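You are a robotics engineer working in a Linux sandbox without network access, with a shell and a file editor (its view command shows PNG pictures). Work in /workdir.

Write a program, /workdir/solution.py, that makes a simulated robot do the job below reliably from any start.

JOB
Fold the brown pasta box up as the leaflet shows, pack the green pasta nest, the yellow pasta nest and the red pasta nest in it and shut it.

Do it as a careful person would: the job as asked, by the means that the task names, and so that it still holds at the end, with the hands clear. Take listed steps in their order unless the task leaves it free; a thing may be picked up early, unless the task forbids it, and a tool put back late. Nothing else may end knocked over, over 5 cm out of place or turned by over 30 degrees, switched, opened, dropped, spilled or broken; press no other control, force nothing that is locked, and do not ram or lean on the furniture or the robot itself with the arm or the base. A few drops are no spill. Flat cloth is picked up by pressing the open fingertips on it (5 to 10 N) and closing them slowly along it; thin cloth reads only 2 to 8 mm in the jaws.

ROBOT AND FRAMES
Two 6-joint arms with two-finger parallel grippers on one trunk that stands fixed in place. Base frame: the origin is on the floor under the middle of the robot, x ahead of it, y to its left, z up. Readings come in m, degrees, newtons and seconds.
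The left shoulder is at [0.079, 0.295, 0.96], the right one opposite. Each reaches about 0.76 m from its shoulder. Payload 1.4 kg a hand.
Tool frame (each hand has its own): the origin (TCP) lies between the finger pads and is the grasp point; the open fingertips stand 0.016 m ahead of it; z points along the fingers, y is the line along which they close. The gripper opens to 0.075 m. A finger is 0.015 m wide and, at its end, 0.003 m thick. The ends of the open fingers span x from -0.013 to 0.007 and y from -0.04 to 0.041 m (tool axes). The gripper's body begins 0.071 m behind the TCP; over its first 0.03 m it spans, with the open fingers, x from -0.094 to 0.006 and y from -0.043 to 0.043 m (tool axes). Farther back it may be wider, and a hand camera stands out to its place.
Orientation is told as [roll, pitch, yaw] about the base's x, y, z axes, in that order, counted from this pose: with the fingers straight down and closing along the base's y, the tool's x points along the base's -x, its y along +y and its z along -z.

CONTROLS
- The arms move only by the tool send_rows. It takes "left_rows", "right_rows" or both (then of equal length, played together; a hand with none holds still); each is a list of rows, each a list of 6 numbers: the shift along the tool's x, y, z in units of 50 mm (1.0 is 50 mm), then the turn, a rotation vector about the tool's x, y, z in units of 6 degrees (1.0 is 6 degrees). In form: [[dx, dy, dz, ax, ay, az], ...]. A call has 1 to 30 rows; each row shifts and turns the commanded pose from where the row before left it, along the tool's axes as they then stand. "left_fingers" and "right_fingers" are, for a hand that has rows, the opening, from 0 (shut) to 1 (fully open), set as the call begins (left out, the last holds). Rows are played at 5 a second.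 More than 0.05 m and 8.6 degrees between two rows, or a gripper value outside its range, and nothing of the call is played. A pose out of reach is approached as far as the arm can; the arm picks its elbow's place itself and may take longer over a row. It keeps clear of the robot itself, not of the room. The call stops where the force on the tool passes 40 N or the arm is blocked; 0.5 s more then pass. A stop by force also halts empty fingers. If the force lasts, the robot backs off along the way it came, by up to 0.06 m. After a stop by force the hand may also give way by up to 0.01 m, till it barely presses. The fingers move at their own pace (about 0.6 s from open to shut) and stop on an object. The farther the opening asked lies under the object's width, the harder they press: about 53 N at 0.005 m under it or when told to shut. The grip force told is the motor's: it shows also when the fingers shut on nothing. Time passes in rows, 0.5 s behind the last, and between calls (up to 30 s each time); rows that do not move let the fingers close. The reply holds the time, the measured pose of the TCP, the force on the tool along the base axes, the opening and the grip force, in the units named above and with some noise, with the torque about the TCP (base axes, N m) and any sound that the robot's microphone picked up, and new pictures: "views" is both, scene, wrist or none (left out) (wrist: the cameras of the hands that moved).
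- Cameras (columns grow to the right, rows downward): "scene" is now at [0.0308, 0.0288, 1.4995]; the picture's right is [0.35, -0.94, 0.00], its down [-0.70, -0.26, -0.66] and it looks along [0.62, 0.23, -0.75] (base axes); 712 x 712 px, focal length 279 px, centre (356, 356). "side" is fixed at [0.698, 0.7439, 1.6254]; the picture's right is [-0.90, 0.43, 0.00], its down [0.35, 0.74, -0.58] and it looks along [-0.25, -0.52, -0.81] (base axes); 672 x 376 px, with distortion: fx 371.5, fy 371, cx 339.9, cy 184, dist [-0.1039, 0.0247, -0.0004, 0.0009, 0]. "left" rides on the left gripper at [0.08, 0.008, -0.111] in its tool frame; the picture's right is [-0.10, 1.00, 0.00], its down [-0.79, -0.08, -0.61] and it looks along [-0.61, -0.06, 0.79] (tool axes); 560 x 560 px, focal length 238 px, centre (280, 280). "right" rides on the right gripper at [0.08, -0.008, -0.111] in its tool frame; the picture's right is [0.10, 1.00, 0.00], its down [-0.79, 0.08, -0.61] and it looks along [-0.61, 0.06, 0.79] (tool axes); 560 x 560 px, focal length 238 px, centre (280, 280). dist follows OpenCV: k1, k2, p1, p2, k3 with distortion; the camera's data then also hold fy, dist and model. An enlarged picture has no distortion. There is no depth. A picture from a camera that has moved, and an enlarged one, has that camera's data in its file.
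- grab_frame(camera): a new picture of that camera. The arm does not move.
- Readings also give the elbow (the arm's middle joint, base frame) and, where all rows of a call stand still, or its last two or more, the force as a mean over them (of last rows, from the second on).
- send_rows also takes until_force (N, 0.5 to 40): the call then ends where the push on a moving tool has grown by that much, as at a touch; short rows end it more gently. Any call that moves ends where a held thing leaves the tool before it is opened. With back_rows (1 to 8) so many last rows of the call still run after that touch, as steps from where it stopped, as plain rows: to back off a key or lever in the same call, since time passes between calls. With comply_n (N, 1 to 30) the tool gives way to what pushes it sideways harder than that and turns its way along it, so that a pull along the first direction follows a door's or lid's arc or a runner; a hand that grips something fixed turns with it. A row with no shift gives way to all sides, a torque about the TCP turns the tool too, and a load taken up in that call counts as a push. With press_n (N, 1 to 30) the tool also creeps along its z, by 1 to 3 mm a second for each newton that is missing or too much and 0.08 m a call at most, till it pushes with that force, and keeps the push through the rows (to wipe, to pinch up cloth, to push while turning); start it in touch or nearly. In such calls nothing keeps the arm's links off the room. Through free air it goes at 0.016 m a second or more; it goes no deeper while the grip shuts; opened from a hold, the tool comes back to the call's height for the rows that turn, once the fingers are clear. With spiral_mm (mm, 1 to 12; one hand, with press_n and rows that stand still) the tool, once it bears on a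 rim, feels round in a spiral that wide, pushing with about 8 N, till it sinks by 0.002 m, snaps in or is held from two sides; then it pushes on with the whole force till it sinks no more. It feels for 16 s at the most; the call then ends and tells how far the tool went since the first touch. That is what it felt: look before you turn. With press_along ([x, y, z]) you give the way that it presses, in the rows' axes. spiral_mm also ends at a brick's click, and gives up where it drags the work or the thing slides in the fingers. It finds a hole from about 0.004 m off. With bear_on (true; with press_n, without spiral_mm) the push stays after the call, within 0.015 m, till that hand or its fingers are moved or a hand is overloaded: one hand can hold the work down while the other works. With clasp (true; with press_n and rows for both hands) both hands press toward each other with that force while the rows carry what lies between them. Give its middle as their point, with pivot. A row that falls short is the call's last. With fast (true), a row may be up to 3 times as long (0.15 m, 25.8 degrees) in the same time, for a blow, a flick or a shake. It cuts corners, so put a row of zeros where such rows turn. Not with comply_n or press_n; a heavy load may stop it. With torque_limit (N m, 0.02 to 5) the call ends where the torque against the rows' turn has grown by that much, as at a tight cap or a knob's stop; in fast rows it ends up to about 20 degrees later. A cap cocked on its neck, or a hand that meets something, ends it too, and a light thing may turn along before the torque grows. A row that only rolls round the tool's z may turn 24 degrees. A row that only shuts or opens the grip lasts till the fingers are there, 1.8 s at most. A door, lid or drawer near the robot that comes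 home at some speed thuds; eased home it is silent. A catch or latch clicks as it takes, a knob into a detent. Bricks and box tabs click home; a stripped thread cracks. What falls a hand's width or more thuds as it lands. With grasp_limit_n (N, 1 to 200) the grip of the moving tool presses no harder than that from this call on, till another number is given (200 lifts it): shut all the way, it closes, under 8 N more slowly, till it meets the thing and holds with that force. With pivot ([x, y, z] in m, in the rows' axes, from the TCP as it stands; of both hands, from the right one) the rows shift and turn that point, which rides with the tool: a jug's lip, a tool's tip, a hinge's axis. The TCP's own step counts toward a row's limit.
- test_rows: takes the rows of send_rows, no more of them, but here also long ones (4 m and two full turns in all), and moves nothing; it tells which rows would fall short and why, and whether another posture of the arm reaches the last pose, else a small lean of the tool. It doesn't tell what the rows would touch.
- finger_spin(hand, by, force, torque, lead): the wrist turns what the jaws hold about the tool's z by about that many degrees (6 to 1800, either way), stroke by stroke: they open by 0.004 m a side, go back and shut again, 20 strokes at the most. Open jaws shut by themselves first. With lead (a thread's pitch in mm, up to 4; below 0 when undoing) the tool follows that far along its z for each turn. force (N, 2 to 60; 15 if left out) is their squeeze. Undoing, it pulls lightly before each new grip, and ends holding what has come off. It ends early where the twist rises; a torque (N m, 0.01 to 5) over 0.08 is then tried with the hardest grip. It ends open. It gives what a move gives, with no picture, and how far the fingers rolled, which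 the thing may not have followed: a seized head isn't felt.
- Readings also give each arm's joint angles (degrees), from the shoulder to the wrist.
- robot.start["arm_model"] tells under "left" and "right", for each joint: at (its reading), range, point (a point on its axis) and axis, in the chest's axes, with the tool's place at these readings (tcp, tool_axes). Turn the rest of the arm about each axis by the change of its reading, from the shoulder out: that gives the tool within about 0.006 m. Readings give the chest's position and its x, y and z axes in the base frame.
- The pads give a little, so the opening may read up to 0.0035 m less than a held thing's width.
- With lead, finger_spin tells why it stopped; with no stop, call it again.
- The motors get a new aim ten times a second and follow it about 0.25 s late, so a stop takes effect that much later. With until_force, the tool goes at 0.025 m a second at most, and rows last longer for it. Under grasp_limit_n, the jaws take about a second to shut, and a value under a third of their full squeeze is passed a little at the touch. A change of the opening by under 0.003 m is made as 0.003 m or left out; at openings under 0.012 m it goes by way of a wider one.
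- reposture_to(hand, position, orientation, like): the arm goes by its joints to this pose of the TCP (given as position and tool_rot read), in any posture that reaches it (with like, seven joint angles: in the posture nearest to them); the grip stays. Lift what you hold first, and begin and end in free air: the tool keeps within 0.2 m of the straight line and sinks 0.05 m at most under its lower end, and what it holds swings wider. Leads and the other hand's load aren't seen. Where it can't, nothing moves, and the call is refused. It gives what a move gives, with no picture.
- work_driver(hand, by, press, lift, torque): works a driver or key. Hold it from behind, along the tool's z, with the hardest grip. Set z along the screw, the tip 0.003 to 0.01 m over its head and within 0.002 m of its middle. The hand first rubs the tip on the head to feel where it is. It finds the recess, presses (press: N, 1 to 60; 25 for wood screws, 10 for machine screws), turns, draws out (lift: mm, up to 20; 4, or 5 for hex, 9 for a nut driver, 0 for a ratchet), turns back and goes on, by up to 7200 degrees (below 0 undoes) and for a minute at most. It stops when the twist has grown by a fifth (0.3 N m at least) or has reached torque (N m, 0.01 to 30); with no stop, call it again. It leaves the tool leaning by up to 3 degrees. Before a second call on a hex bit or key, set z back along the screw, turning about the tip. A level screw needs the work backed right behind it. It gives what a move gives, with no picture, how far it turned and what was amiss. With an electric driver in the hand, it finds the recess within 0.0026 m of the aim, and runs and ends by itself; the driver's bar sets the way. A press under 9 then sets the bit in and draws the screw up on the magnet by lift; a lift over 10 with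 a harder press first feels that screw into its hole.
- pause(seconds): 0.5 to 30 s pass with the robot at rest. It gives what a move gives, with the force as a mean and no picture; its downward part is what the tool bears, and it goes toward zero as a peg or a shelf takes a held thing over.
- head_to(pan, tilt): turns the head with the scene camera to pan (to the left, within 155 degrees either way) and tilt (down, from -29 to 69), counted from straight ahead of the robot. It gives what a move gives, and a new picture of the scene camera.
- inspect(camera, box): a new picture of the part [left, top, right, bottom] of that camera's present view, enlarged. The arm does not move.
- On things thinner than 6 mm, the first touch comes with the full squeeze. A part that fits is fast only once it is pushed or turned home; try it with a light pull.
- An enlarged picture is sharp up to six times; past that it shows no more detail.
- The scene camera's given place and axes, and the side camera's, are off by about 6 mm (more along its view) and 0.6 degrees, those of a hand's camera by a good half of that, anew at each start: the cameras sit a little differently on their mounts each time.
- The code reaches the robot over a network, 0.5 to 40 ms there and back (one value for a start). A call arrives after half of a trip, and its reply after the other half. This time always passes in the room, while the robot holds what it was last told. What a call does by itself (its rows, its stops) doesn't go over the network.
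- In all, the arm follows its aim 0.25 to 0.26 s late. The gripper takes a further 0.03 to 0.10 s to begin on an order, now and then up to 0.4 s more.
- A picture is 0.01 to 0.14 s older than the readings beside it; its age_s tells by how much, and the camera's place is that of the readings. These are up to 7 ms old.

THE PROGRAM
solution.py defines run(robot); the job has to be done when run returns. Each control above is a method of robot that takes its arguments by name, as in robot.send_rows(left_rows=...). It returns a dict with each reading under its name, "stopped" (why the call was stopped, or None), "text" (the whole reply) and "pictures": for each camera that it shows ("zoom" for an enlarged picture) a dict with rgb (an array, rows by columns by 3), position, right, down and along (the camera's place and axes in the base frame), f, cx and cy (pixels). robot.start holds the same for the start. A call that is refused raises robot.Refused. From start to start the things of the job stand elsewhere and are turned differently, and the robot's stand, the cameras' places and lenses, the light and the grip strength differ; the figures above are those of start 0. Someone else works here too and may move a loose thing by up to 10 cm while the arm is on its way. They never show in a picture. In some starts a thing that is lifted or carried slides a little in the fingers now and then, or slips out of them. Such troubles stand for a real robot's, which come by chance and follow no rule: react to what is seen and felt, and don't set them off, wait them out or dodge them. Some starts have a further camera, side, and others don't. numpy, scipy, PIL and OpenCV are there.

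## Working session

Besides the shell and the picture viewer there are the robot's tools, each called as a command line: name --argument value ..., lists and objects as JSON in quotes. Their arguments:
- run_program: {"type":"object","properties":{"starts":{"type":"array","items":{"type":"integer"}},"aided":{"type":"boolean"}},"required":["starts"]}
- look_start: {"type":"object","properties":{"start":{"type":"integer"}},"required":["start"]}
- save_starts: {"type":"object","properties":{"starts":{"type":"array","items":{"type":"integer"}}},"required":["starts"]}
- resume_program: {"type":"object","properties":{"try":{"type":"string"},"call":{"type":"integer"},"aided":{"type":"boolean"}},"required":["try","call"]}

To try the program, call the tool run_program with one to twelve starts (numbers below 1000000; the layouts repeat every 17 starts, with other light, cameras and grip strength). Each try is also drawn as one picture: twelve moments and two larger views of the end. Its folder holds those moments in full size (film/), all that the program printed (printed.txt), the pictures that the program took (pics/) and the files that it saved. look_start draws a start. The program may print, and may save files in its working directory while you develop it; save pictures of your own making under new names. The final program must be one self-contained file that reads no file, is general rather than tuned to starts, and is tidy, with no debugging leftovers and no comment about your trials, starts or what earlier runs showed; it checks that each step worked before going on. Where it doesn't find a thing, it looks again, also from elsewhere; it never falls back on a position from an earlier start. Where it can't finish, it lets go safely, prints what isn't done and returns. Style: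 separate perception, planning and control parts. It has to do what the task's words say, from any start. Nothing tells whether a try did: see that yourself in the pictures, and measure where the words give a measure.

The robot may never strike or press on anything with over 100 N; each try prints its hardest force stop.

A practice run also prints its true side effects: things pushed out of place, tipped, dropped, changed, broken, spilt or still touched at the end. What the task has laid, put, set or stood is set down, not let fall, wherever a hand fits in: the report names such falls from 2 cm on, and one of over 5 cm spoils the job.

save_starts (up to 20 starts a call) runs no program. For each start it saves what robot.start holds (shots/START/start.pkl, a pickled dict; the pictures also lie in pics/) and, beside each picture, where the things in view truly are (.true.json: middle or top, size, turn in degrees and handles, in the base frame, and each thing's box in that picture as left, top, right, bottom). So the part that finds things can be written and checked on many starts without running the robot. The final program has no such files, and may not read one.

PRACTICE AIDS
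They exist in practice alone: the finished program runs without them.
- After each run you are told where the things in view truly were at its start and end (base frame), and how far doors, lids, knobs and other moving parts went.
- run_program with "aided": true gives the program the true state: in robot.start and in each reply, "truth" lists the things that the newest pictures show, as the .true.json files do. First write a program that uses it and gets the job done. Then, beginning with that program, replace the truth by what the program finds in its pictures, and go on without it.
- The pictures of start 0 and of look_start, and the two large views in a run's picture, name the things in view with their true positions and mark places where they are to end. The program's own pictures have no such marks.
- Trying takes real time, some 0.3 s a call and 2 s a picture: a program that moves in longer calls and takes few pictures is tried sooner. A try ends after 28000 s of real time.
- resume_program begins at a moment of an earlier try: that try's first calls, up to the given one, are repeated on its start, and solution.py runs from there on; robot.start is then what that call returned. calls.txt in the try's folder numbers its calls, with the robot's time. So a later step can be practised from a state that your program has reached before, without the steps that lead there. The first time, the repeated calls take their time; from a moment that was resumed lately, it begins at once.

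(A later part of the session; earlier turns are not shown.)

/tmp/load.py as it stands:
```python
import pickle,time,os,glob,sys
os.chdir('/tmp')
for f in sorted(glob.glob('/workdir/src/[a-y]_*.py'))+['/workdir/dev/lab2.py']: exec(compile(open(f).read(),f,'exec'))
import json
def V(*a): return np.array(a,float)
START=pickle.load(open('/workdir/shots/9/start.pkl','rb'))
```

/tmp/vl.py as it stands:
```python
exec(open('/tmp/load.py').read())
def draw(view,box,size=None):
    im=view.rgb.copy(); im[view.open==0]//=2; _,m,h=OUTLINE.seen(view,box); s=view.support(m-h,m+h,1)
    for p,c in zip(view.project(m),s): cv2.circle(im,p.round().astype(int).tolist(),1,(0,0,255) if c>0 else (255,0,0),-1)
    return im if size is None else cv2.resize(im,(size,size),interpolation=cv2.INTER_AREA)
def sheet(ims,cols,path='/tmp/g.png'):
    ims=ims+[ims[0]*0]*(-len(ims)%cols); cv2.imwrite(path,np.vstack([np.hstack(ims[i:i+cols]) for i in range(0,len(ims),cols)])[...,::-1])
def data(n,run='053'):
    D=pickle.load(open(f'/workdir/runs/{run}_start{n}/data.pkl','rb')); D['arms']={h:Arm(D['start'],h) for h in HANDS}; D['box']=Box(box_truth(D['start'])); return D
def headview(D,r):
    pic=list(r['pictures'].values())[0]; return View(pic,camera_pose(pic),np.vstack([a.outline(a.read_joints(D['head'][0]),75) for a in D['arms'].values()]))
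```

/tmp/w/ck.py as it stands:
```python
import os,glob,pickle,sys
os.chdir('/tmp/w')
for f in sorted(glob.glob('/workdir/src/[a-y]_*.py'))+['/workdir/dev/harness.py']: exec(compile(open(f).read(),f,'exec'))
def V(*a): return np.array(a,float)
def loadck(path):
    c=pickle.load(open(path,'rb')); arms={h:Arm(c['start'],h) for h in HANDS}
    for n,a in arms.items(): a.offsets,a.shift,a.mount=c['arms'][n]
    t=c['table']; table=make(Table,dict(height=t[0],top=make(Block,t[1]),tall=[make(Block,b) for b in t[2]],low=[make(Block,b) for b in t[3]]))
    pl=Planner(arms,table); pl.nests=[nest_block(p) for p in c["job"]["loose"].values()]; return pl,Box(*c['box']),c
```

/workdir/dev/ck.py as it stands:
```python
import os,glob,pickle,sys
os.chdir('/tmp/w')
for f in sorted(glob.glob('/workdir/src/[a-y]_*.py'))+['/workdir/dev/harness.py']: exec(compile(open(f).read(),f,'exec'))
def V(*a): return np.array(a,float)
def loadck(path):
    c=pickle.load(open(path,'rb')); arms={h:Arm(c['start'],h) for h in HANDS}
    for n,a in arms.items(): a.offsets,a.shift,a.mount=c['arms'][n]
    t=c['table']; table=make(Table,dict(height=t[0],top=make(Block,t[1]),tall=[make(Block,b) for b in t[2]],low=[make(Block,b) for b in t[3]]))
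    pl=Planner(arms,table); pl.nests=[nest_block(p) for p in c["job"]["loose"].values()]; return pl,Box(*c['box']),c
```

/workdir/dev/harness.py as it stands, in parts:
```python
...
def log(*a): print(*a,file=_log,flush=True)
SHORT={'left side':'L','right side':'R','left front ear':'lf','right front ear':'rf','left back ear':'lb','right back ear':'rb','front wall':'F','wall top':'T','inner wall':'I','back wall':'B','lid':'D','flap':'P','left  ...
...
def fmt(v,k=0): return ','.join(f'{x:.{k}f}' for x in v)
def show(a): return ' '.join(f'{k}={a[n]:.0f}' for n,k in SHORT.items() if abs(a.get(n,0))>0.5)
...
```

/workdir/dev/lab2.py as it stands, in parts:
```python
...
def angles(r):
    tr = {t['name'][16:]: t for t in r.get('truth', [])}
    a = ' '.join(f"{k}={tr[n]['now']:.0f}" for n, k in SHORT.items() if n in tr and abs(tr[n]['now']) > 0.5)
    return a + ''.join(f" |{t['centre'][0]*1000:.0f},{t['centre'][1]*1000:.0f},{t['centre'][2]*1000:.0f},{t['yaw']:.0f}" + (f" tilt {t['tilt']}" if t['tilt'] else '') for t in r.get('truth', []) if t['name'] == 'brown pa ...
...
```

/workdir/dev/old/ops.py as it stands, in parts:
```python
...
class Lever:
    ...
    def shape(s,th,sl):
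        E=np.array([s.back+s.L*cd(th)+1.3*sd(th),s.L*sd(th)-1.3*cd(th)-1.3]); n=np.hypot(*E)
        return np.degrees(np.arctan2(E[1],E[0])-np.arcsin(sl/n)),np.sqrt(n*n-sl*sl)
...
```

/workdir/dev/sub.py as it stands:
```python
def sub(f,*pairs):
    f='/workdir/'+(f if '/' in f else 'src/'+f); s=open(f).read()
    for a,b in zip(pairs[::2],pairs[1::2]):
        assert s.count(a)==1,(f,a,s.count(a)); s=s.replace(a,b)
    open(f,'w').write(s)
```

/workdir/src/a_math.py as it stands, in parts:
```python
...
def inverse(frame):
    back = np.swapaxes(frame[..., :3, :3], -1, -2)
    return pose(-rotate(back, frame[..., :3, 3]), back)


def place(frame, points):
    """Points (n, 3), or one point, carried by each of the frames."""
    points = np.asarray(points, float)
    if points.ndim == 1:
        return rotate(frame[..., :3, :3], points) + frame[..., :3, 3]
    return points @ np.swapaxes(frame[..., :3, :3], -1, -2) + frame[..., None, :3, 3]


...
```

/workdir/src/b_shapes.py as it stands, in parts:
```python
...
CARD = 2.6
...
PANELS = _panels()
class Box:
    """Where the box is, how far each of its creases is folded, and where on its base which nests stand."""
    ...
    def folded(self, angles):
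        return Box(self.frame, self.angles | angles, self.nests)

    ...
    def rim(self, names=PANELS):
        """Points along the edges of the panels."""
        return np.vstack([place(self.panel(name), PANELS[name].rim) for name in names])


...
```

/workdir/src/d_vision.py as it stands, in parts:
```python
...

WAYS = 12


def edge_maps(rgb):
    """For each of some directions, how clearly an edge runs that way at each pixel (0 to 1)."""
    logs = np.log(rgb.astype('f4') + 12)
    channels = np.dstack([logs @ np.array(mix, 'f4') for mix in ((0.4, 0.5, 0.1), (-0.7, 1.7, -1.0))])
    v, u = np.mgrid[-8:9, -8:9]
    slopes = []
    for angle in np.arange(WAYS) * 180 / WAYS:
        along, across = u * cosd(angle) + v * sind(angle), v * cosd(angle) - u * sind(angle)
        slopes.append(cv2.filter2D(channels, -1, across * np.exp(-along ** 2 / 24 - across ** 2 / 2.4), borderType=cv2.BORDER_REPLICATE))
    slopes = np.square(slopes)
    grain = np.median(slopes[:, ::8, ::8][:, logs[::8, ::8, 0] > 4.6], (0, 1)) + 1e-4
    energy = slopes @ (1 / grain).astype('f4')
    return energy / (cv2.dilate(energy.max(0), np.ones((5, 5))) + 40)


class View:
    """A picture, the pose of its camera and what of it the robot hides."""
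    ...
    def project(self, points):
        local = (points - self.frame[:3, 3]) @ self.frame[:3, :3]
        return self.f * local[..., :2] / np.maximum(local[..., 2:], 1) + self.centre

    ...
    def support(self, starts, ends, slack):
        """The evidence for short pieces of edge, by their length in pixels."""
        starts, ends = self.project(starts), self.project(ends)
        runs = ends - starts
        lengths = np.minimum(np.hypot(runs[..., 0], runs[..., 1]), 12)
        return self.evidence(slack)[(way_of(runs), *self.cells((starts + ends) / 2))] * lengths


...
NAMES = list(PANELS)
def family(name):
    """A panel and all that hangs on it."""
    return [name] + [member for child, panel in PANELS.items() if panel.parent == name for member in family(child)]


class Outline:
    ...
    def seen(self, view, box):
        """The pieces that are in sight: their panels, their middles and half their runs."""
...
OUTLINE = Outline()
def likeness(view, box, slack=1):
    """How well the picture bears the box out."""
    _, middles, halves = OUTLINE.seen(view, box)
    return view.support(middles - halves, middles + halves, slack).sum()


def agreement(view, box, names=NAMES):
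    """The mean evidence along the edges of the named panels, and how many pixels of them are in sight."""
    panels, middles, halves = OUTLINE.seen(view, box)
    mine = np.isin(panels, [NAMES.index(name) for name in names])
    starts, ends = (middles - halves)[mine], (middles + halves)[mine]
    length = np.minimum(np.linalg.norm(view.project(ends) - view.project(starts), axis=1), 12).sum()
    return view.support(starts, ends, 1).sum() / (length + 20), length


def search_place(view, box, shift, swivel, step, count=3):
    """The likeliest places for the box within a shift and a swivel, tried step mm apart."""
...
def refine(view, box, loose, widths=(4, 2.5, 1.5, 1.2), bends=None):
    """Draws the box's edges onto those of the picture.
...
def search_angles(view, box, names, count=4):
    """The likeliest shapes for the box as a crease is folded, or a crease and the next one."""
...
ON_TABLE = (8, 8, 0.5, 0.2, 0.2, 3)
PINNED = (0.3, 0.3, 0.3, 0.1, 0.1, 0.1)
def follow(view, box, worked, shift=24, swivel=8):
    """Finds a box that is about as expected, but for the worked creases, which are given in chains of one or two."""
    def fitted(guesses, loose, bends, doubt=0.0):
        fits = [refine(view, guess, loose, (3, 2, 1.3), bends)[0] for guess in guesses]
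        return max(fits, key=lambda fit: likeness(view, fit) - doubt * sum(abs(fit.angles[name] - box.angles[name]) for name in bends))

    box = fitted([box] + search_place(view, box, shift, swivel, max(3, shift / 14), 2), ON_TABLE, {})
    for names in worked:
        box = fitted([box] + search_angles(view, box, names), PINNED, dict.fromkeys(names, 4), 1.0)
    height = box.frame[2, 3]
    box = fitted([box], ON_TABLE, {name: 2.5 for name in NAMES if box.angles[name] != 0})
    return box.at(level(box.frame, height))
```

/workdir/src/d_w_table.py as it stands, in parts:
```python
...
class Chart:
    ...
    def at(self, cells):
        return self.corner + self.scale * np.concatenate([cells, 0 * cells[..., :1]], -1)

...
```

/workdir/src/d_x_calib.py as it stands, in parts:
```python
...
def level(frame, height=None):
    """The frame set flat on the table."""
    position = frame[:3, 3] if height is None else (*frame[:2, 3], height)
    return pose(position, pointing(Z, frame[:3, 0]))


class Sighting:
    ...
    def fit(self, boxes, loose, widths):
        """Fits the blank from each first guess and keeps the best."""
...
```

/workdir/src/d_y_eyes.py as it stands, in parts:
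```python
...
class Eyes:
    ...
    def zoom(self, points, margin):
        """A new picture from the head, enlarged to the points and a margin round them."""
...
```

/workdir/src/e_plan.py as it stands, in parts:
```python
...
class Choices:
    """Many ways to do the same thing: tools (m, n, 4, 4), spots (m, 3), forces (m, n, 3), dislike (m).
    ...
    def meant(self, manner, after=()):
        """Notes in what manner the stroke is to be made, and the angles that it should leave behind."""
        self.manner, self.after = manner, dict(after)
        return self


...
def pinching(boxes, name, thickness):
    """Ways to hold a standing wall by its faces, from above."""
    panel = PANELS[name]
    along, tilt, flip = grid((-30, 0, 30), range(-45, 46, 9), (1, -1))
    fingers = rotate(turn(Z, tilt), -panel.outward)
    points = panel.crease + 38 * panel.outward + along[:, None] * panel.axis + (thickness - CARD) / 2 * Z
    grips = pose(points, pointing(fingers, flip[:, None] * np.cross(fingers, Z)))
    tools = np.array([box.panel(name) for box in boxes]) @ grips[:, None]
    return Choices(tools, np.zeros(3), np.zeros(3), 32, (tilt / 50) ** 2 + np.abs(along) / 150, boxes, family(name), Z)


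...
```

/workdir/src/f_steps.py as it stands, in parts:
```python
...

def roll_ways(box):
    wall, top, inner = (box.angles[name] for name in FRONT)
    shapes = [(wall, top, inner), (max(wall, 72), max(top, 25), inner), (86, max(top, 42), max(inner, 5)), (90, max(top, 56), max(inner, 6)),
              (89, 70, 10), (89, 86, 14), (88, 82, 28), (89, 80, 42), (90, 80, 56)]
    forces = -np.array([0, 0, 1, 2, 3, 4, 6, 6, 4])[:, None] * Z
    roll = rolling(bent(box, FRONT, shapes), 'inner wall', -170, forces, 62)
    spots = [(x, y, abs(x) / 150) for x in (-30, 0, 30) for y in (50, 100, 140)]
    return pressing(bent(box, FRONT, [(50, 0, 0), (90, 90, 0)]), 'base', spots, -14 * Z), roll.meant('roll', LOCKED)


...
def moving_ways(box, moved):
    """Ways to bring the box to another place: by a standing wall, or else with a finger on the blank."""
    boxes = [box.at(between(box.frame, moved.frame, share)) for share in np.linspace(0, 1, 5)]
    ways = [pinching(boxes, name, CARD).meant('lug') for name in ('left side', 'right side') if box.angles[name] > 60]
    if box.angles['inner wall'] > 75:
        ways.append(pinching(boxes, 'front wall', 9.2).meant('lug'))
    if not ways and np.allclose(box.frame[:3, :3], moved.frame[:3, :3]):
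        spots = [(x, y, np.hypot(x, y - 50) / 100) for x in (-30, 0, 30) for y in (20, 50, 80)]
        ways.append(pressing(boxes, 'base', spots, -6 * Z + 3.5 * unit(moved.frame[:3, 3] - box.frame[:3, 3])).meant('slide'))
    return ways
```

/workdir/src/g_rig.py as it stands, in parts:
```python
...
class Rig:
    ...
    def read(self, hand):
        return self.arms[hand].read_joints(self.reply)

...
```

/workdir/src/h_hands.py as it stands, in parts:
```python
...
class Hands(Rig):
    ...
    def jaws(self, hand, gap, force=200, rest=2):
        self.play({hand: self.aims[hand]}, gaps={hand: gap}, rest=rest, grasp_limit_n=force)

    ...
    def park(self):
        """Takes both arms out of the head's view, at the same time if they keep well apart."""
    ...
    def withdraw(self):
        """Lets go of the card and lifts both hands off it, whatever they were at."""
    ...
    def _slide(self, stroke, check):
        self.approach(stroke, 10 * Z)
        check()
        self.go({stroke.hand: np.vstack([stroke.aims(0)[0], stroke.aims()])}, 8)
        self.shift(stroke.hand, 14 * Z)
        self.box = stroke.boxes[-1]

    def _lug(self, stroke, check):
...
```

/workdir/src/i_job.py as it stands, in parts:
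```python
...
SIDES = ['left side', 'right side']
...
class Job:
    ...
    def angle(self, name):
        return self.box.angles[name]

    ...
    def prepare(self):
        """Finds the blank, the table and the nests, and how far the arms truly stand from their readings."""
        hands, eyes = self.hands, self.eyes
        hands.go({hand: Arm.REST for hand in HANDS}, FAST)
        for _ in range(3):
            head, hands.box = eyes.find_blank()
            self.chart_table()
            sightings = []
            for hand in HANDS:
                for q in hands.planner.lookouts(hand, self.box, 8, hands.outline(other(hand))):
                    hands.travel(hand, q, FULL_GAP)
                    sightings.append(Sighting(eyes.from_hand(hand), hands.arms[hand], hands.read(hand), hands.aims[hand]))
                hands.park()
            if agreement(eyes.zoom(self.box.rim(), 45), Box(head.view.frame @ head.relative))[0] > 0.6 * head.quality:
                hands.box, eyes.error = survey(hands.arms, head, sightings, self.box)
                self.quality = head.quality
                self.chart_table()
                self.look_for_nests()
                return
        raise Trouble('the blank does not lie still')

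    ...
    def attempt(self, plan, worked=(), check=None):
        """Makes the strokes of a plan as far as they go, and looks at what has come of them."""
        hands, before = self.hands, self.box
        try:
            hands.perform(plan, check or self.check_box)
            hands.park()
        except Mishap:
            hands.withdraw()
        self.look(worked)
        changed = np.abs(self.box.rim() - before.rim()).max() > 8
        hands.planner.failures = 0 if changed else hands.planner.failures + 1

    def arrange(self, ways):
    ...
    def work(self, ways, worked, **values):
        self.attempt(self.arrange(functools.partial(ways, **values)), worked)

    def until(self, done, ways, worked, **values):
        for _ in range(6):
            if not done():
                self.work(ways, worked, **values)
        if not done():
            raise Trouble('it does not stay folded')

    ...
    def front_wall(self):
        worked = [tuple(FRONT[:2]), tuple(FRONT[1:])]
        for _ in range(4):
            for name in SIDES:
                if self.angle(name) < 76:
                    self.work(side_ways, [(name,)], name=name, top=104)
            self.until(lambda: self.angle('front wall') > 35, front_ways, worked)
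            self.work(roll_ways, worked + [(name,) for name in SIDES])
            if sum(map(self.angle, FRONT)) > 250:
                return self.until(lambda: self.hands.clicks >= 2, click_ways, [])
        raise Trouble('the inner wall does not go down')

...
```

```bash
cd /workdir && ls runs/055_start9/pics | grep png | tr '\n' ' ' | cut -c1-700; echo; grep -E 'inspect' runs/055_start9/calls.txt | awk '{print $1}' | tr '\n' ' '; echo; cat runs/055_start9/pics/046_zoom.json | tr -d ' \n' | cut -c1-400; echo; grep -n "def draw" -A12 /tmp/vl.py; grep -n "def sheet" -A8 /tmp/vl.py
```

```text
000_left.png 000_right.png 000_scene.png 000_side.png 002_scene.png 003_zoom.png 006_left.png 008_left.png 010_left.png 013_left.png 015_left.png 018_left.png 020_left.png 023_left.png 027_right.png 029_right.png 032_right.png 034_right.png 036_right.png 039_right.png 041_right.png 043_right.png 046_zoom.png 047_zoom.png 051_zoom.png 078_zoom.png 080_zoom.png 104_zoom.png 106_zoom.png 121_zoom.png 124_zoom.png 132_zoom.png 134_zoom.png 151_zoom.png 153_zoom.png 161_zoom.png 163_zoom.png 169_zoom.png 171_zoom.png 177_zoom.png 179_zoom.png 194_zoom.png 196_zoom.png 211_zoom.png 213_zoom.png 224_zoom.png 226_zoom.png 236_zoom.png 238_zoom.png 248_zoom.png 250_zoom.png 288_zoom.png 290_zoom.png 

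3 38 39 41 61 63 82 84 97 99 106 108 122 124 131 133 138 140 145 147 160 162 175 177 187 189 198 200 209 211 246 248 257 259 263 265 269 
{"position":[0.0282,0.0039,1.4895],"right":[0.0519,-0.9987,0.0],"down":[-0.8285,-0.0431,-0.5583],"along":[0.5575,0.029,-0.8297],"f":991.4,"cx":495.1,"cy":128.6,"age_s":0.1}

2:def draw(view,box,size=None):
3-    im=view.rgb.copy(); im[view.open==0]//=2; _,m,h=OUTLINE.seen(view,box); s=view.support(m-h,m+h,1)
4-    for p,c in zip(view.project(m),s): cv2.circle(im,p.round().astype(int).tolist(),1,(0,0,255) if c>0 else (255,0,0),-1)
5-    return im if size is None else cv2.resize(im,(size,size),interpolation=cv2.INTER_AREA)
6-def sheet(ims,cols,path='/tmp/g.png'):
7-    ims=ims+[ims[0]*0]*(-len(ims)%cols); cv2.imwrite(path,np.vstack([np.hstack(ims[i:i+cols]) for i in range(0,len(ims),cols)])[...,::-1])
8-def data(n,run='053'):
9-    D=pickle.load(open(f'/workdir/runs/{run}_start{n}/data.pkl','rb')); D['arms']={h:Arm(D['start'],h) for h in HANDS}; D['box']=Box(box_truth(D['start'])); return D
10-def headview(D,r):
11-    pic=list(r['pictures'].values())[0]; return View(pic,camera_pose(pic),np.vstack([a.outline(a.read_joints(D['head'][0]),75) for a in D['arms'].values()]))
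6:def sheet(ims,cols,path='/tmp/g.png'):
7-    ims=ims+[ims[0]*0]*(-len(ims)%cols); cv2.imwrite(path,np.vstack([np.hstack(ims[i:i+cols]) for i in range(0,len(ims),cols)])[...,::-1])
8-def data(n,run='053'):
9-    D=pickle.load(open(f'/workdir/runs/{run}_start{n}/data.pkl','rb')); D['arms']={h:Arm(D['start'],h) for h in HANDS}; D['box']=Box(box_truth(D['start'])); return D
10-def headview(D,r):
11-    pic=list(r['pictures'].values())[0]; return View(pic,camera_pose(pic),np.vstack([a.outline(a.read_joints(D['head'][0]),75) for a in D['arms'].values()]))
```

```bash
cd /workdir && cat > dev/looks.py <<'E'
"""offline tracker data: cases(glob) -> list of dict(run,call,view(),expected,worked,truth)"""
exec(open('/workdir/dev/ck.py').read())
def cases(*patterns,kind='box'):
    out=[]
    for d in sorted(x for p in patterns for x in glob.glob('/workdir/runs/'+p)):
        if not os.path.exists(d+'/looks.pkl'): continue
        calls=[int(l.split()[0]) for l in open(d+'/calls.txt') if l.split()[-1]=='inspect']; pics=sorted(glob.glob(d+'/pics/*zoom.png'),key=lambda p:int(os.path.basename(p).split('_')[0])); m=dict(zip(calls[::-1],pics[::-1]))
        for r in pickle.load(open(d+'/looks.pkl','rb')):
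            if r[0]==kind and r[1] in m:
                def view(r=r,p=m[r[1]]):
                    v=View.__new__(View); v.rgb=cv2.imread(p)[...,::-1].copy(); v.frame,v.f,v.centre=r[2:5]; v.open=np.unpackbits(r[5])[:v.rgb[...,0].size].reshape(v.rgb.shape[:2]); return v
                out.append(dict(run=os.path.basename(d),call=r[1],view=view,expected=Box(*r[6]),worked=r[7],truth=Box(*r[8])))
    return out
def draw(view,box,size=None):
    im=view.rgb.copy(); im[view.open==0]//=2; _,m,h=OUTLINE.seen(view,box); s=view.support(m-h,m+h,1)
    for p,c in zip(view.project(m),s): cv2.circle(im,p.round().astype(int).tolist(),1,(0,0,255) if c>0 else (255,0,0),-1)
    return im if size is None else cv2.resize(im,(size,size),interpolation=cv2.INTER_AREA)
def sheet(ims,cols,path='/tmp/g.png'):
    ims=ims+[ims[0]*0]*(-len(ims)%cols); cv2.imwrite(path,np.vstack([np.hstack(ims[i:i+cols]) for i in range(0,len(ims),cols)])[...,::-1])
def errs(found,tb,lim=4): return {n:found.angles[n]-tb.angles[n] for n in SHORT if abs(found.angles[n]-tb.angles[n])>lim}
if __name__=='__main__' and len(sys.argv)>1:
    cs=cases(*sys.argv[1:]); bad=0
    for c in cs:
        v=c['view'](); f=follow(v,c['expected'],c['worked']); e=inverse(c['truth'].frame)@f.frame
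        if errs(f,c['truth'],5) or np.linalg.norm(e[:2,3])>3: bad+=1; print(c['run'],c['call'],f'q={agreement(v,f)[0]:.2f} err',fmt(e[:2,3]),f'[{show(errs(f,c["truth"]))}] like {likeness(v,f):.0f} vs {likeness(v,c["truth"].at(f.frame)):.0f}',flush=True)
    print(bad,'of',len(cs))
E
python dev/looks.py '055*' && cat > /tmp/w/v1.py <<'E'
__name__='x'; exec(open('/workdir/dev/looks.py').read())
c=cases('055_start9')[0]; v=c['view'](); f=follow(v,c['expected'],c['worked']); print(c['expected'].angles['left side'])
sheet([draw(v,f),draw(v,c['truth'].at(f.frame))],2)
E
python /tmp/w/v1.py
```

```text
055_start0 67 q=0.39 err -0,0 [L=-63] like 1361 vs 1263
055_start14 181 q=0.37 err -0,1 [L=-8] like 1322 vs 1267
055_start9 61 q=0.36 err -1,1 [L=-59] like 1220 vs 1115
3 of 52
79.19999999999999
```

View /tmp/g.png

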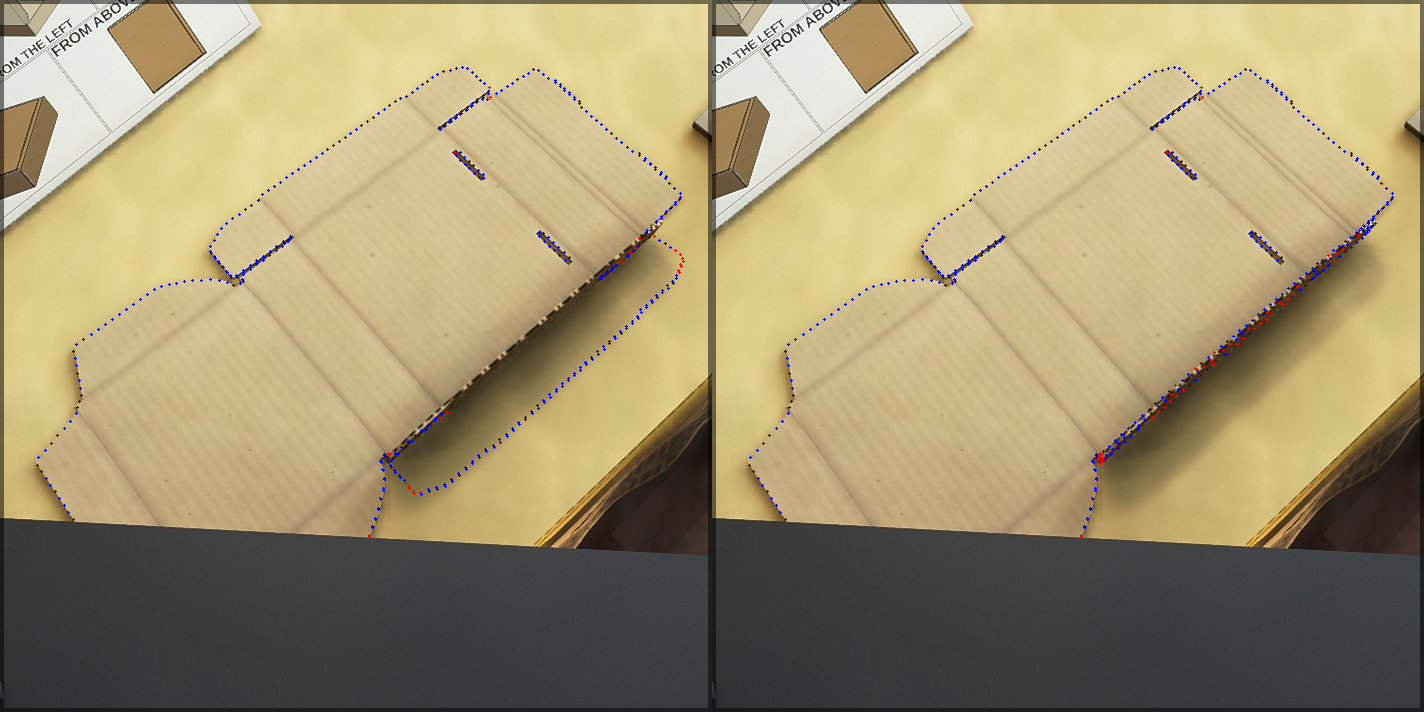

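```bash
cd /workdir && python - <<'E'
exec(open('dev/sub.py').read())
sub('d_vision.py',"""WAYS = 12

""","""WAYS = 12
BRIGHTNESS, TINT = np.array([(0.4, 0.5, 0.1), (-0.7, 1.7, -1.0)], 'f4')

""","""np.dstack([logs @ np.array(mix, 'f4') for mix in ((0.4, 0.5, 0.1), (-0.7, 1.7, -1.0))])""","np.dstack([logs @ BRIGHTNESS, logs @ TINT])",
"""def agreement(view, box, names=NAMES):""","""def silhouette(view, box):
    mask = np.zeros(view.open.shape, 'u1')
    for name, panel in PANELS.items():
        corners = view.project(place(box.panel(name), np.insert(panel.outline, 2, CARD / 2, 1)))
        cv2.fillConvexPoly(mask, corners.round().astype('i4'), 1)
    return mask * view.open


def card_map(view, box):
    \"\"\"From 1 where a pixel has the tint of the box to -1 where it is as far from that as the table's, in light or shade.\"\"\"
    tints, mask = cv2.blur(np.log(view.rgb.astype('f4') + 12) @ TINT, (5, 5)), silhouette(view, box)
    around = (cv2.dilate(mask, np.ones((61, 61))) - mask) * view.open
    if not mask.any() or not around.any():
        return 0 * tints
    card, table = np.median(tints[mask > 0]), np.median(tints[around > 0])
    return np.clip(2 - 4 * np.abs(tints - card) / max(abs(table - card), 0.1), -1, 1)


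def agreement(view, box, names=NAMES):""",
"""    def fitted(guesses, loose, bends, doubt=0.0):
        fits = [refine(view, guess, loose, (3, 2, 1.3), bends)[0] for guess in guesses]
        return max(fits, key=lambda fit: likeness(view, fit) - doubt * sum(abs(fit.angles[name] - box.angles[name]) for name in bends))

    box = fitted([box] + search_place(view, box, shift, swivel, max(3, shift / 14), 2), ON_TABLE, {})
    for names in worked:
        box = fitted([box] + search_angles(view, box, names), PINNED, dict.fromkeys(names, 4), 1.0)
    height = box.frame[2, 3]
    box = fitted([box], ON_TABLE, {name: 2.5 for name in NAMES if box.angles[name] != 0})
    return box.at(level(box.frame, height))
""","""    def fitted(guess, loose, bends=None):
        return refine(view, guess, loose, (3, 2, 1.3), bends)[0]

    def merit(fit):
        surprise = sum(abs(fit.angles[name] - box.angles[name]) for name in NAMES)
        return likeness(view, fit) + (card * silhouette(view, fit)).sum() / 30 - surprise

    height, guesses = box.frame[2, 3], [box] + search_place(view, box, shift, swivel, max(3, shift / 14), 2)
    box = max((fitted(guess, ON_TABLE) for guess in guesses), key=lambda fit: likeness(view, fit))
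    card = card_map(view, box)
    for names in worked:
        box = max((fitted(guess, PINNED, dict.fromkeys(names, 4)) for guess in [box] + search_angles(view, box, names)), key=merit)
    box = fitted(box, ON_TABLE, {name: 2.5 for name in NAMES if box.angles[name] != 0})
    return box.at(level(box.frame, height))
""")
E
python dev/looks.py '055*'; cat > /tmp/w/v1.py <<'E'
__name__='x'; exec(open('/workdir/dev/looks.py').read())
ims=[]
for r,call in (('055_start9',246),('055_start14',181),('055_start0',191)):
    c=next(c for c in cases(r) if c['call']==call); v=c['view'](); f=follow(v,c['expected'],c['worked'])
    ims+=[draw(v,f,480),cv2.resize(np.dstack([(card_map(v,f)*127+128).astype('u1')]*3),(480,480))]
sheet(ims[::2]+ims[1::2],3)
E
python /tmp/w/v1.py
```

```text
055_start14 181 q=0.37 err -0,1 [L=-8] like 1331 vs 1259
1 of 52
```

View /tmp/g.png

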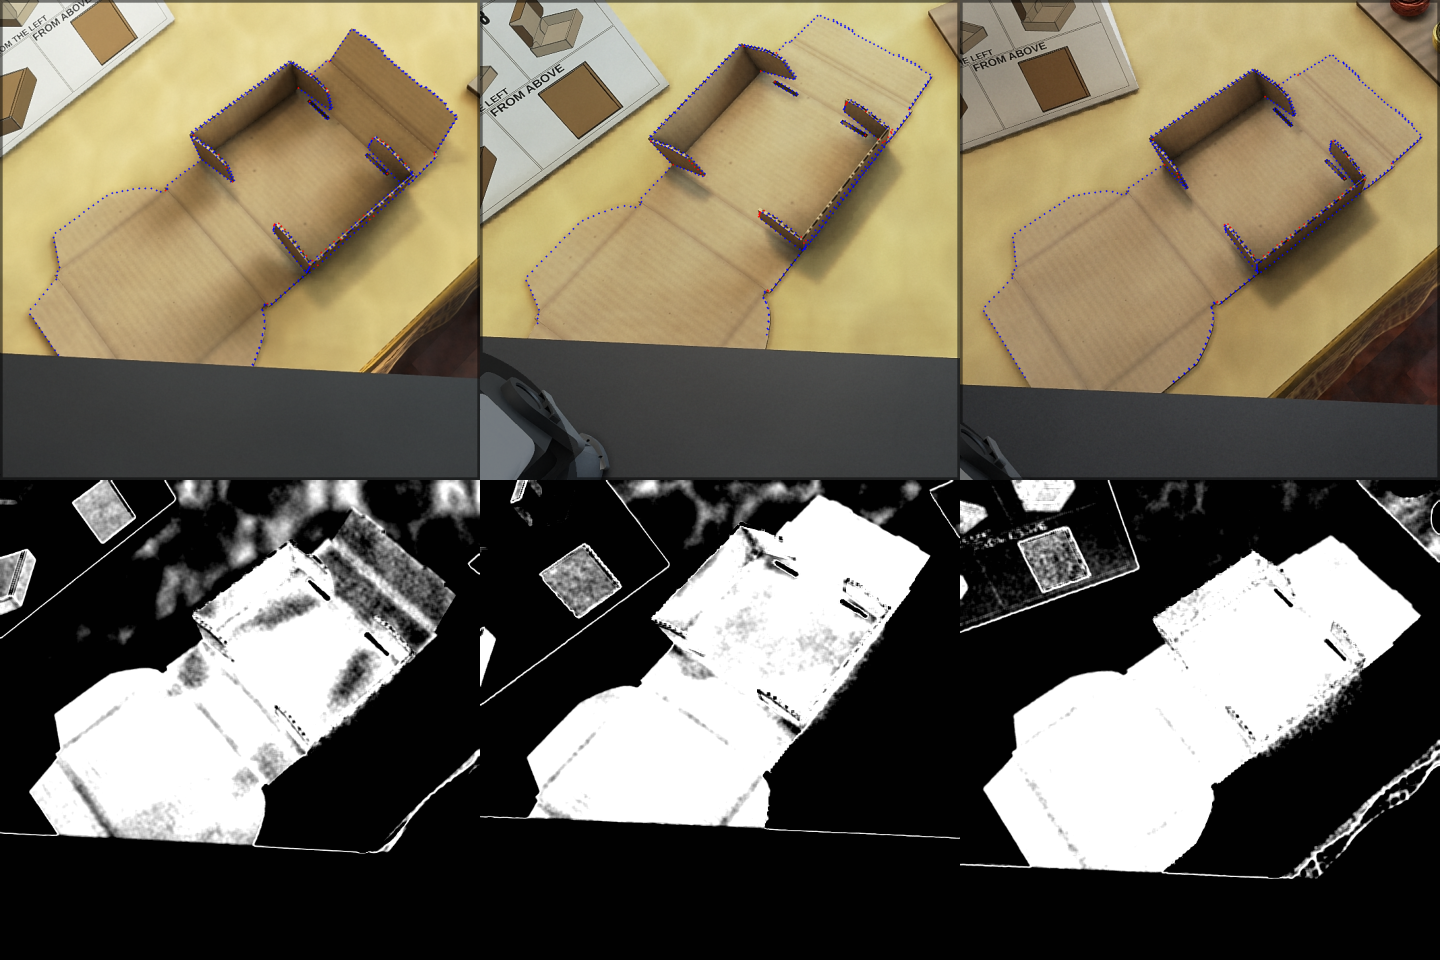

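```bash
cd /workdir && python - <<'E'
exec(open('dev/sub.py').read())
sub('d_vision.py',"BRIGHTNESS, TINT = np.array([(0.4, 0.5, 0.1), (-0.7, 1.7, -1.0)], 'f4')","BRIGHTNESS, TINT, HUE = np.array([(0.4, 0.5, 0.1), (-0.7, 1.7, -1.0), (-1.6, 2.6, -1.0)], 'f4')",
"has the tint of the box","has the hue of the box",
"tints, mask = cv2.blur(np.log(view.rgb.astype('f4') + 12) @ TINT, (5, 5))","hues, mask = cv2.blur(np.log(view.rgb.astype('f4') + 12) @ HUE, (5, 5))",
"return 0 * tints","return 0 * hues","np.median(tints[mask > 0]), np.median(tints[around > 0])","np.median(hues[mask > 0]), np.median(hues[around > 0])","np.abs(tints - card)","np.abs(hues - card)")
sub('e_plan.py','''    """Ways to hold a standing wall by its faces, from above."""
    panel = PANELS[name]
''','''    """Ways to hold a standing wall upright by its faces, from above."""
    panel = PANELS[name]
''',"tools = np.array([box.panel(name) for box in boxes]) @ grips[:, None]","tools = np.array([box.folded({name: 90}).panel(name) for box in boxes]) @ grips[:, None]",
"    return Choices(tools, np.zeros(3), np.zeros(3), 32, (tilt / 50) ** 2 + np.abs(along) / 150, boxes, family(name), Z)",
"""    choices = Choices(tools, np.zeros(3), np.zeros(3), 44, (tilt / 50) ** 2 + np.abs(along) / 150, boxes, family(name), Z)
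    return choices.meant('lug', {name: max(boxes[0].angles[name], 78)})""")
sub('f_steps.py',"pinching(boxes, name, CARD).meant('lug') for","pinching(boxes, name, CARD) for","pinching(boxes, 'front wall', 9.2).meant('lug'))","pinching(boxes, 'front wall', 9.2))",
"def roll_ways(box):","""def prop_ways(box, name):
    \"\"\"A side that has sagged as its ears were folded is stood upright again.\"\"\"
    return None, pinching([box], name, CARD)


def roll_ways(box):""")
sub('h_hands.py',"""        self.box = stroke.boxes[-1]
        self.jaws(hand, stroke.gap)""","""        self.box = stroke.boxes[-1].folded(stroke.after)
        self.jaws(hand, stroke.gap)""")
sub('i_job.py',"""            for name in SIDES:
                if self.angle(name) < 76:
                    self.work(side_ways, [(name,)], name=name, top=104)
            self.until(lambda: self.angle('front wall') > 35, front_ways, worked)
""","""            self.until(lambda: self.angle('front wall') > 35, front_ways, worked)
            for name in SIDES:
                self.work(prop_ways, [(name,)], name=name)
""","""        changed = np.abs(self.box.rim() - before.rim()).max() > 8
        hands.planner.failures = 0 if changed else hands.planner.failures + 1
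""","""        changed = np.abs(self.box.rim() - before.rim()).max() > 8 or went_well and not worked
        hands.planner.failures = 0 if changed else hands.planner.failures + 1
""","""            hands.park()
        except Mishap:
            hands.withdraw()
""","""            hands.park()
            went_well = True
        except Mishap:
            hands.withdraw()
            went_well = False
""","self.work(prop_ways, [(name,)], name=name)","self.work(prop_ways, [], name=name)")
E
python dev/looks.py '055*'; python /tmp/w/v1.py; (python dev/dry.py 9 3 2>&1 | cut -c1-400) & (python dev/dry.py 0 14 2>&1 | cut -c1-400); wait; ./mk.sh 'truth=True'
```

```text
055_start14 66 q=0.38 err -0,-0 [L=-15] like 892 vs 895
055_start14 181 q=0.37 err -0,1 [L=-8] like 1331 vs 1259
055_start9 61 q=0.37 err -0,1 [L=-16] like 1129 vs 1113
3 of 52
9 calls 317 real 26: [16 shutting the lid] DONE t=803 cpu=26; 
3 calls 317 real 21: [16 shutting the lid] DONE t=778 cpu=47; 
0 calls 335 real 28: [16 shutting the lid] DONE t=825 cpu=28; 
14 calls 336 real 42: [16 shutting the lid] DONE t=811 cpu=70; 
2236 solution.py
```

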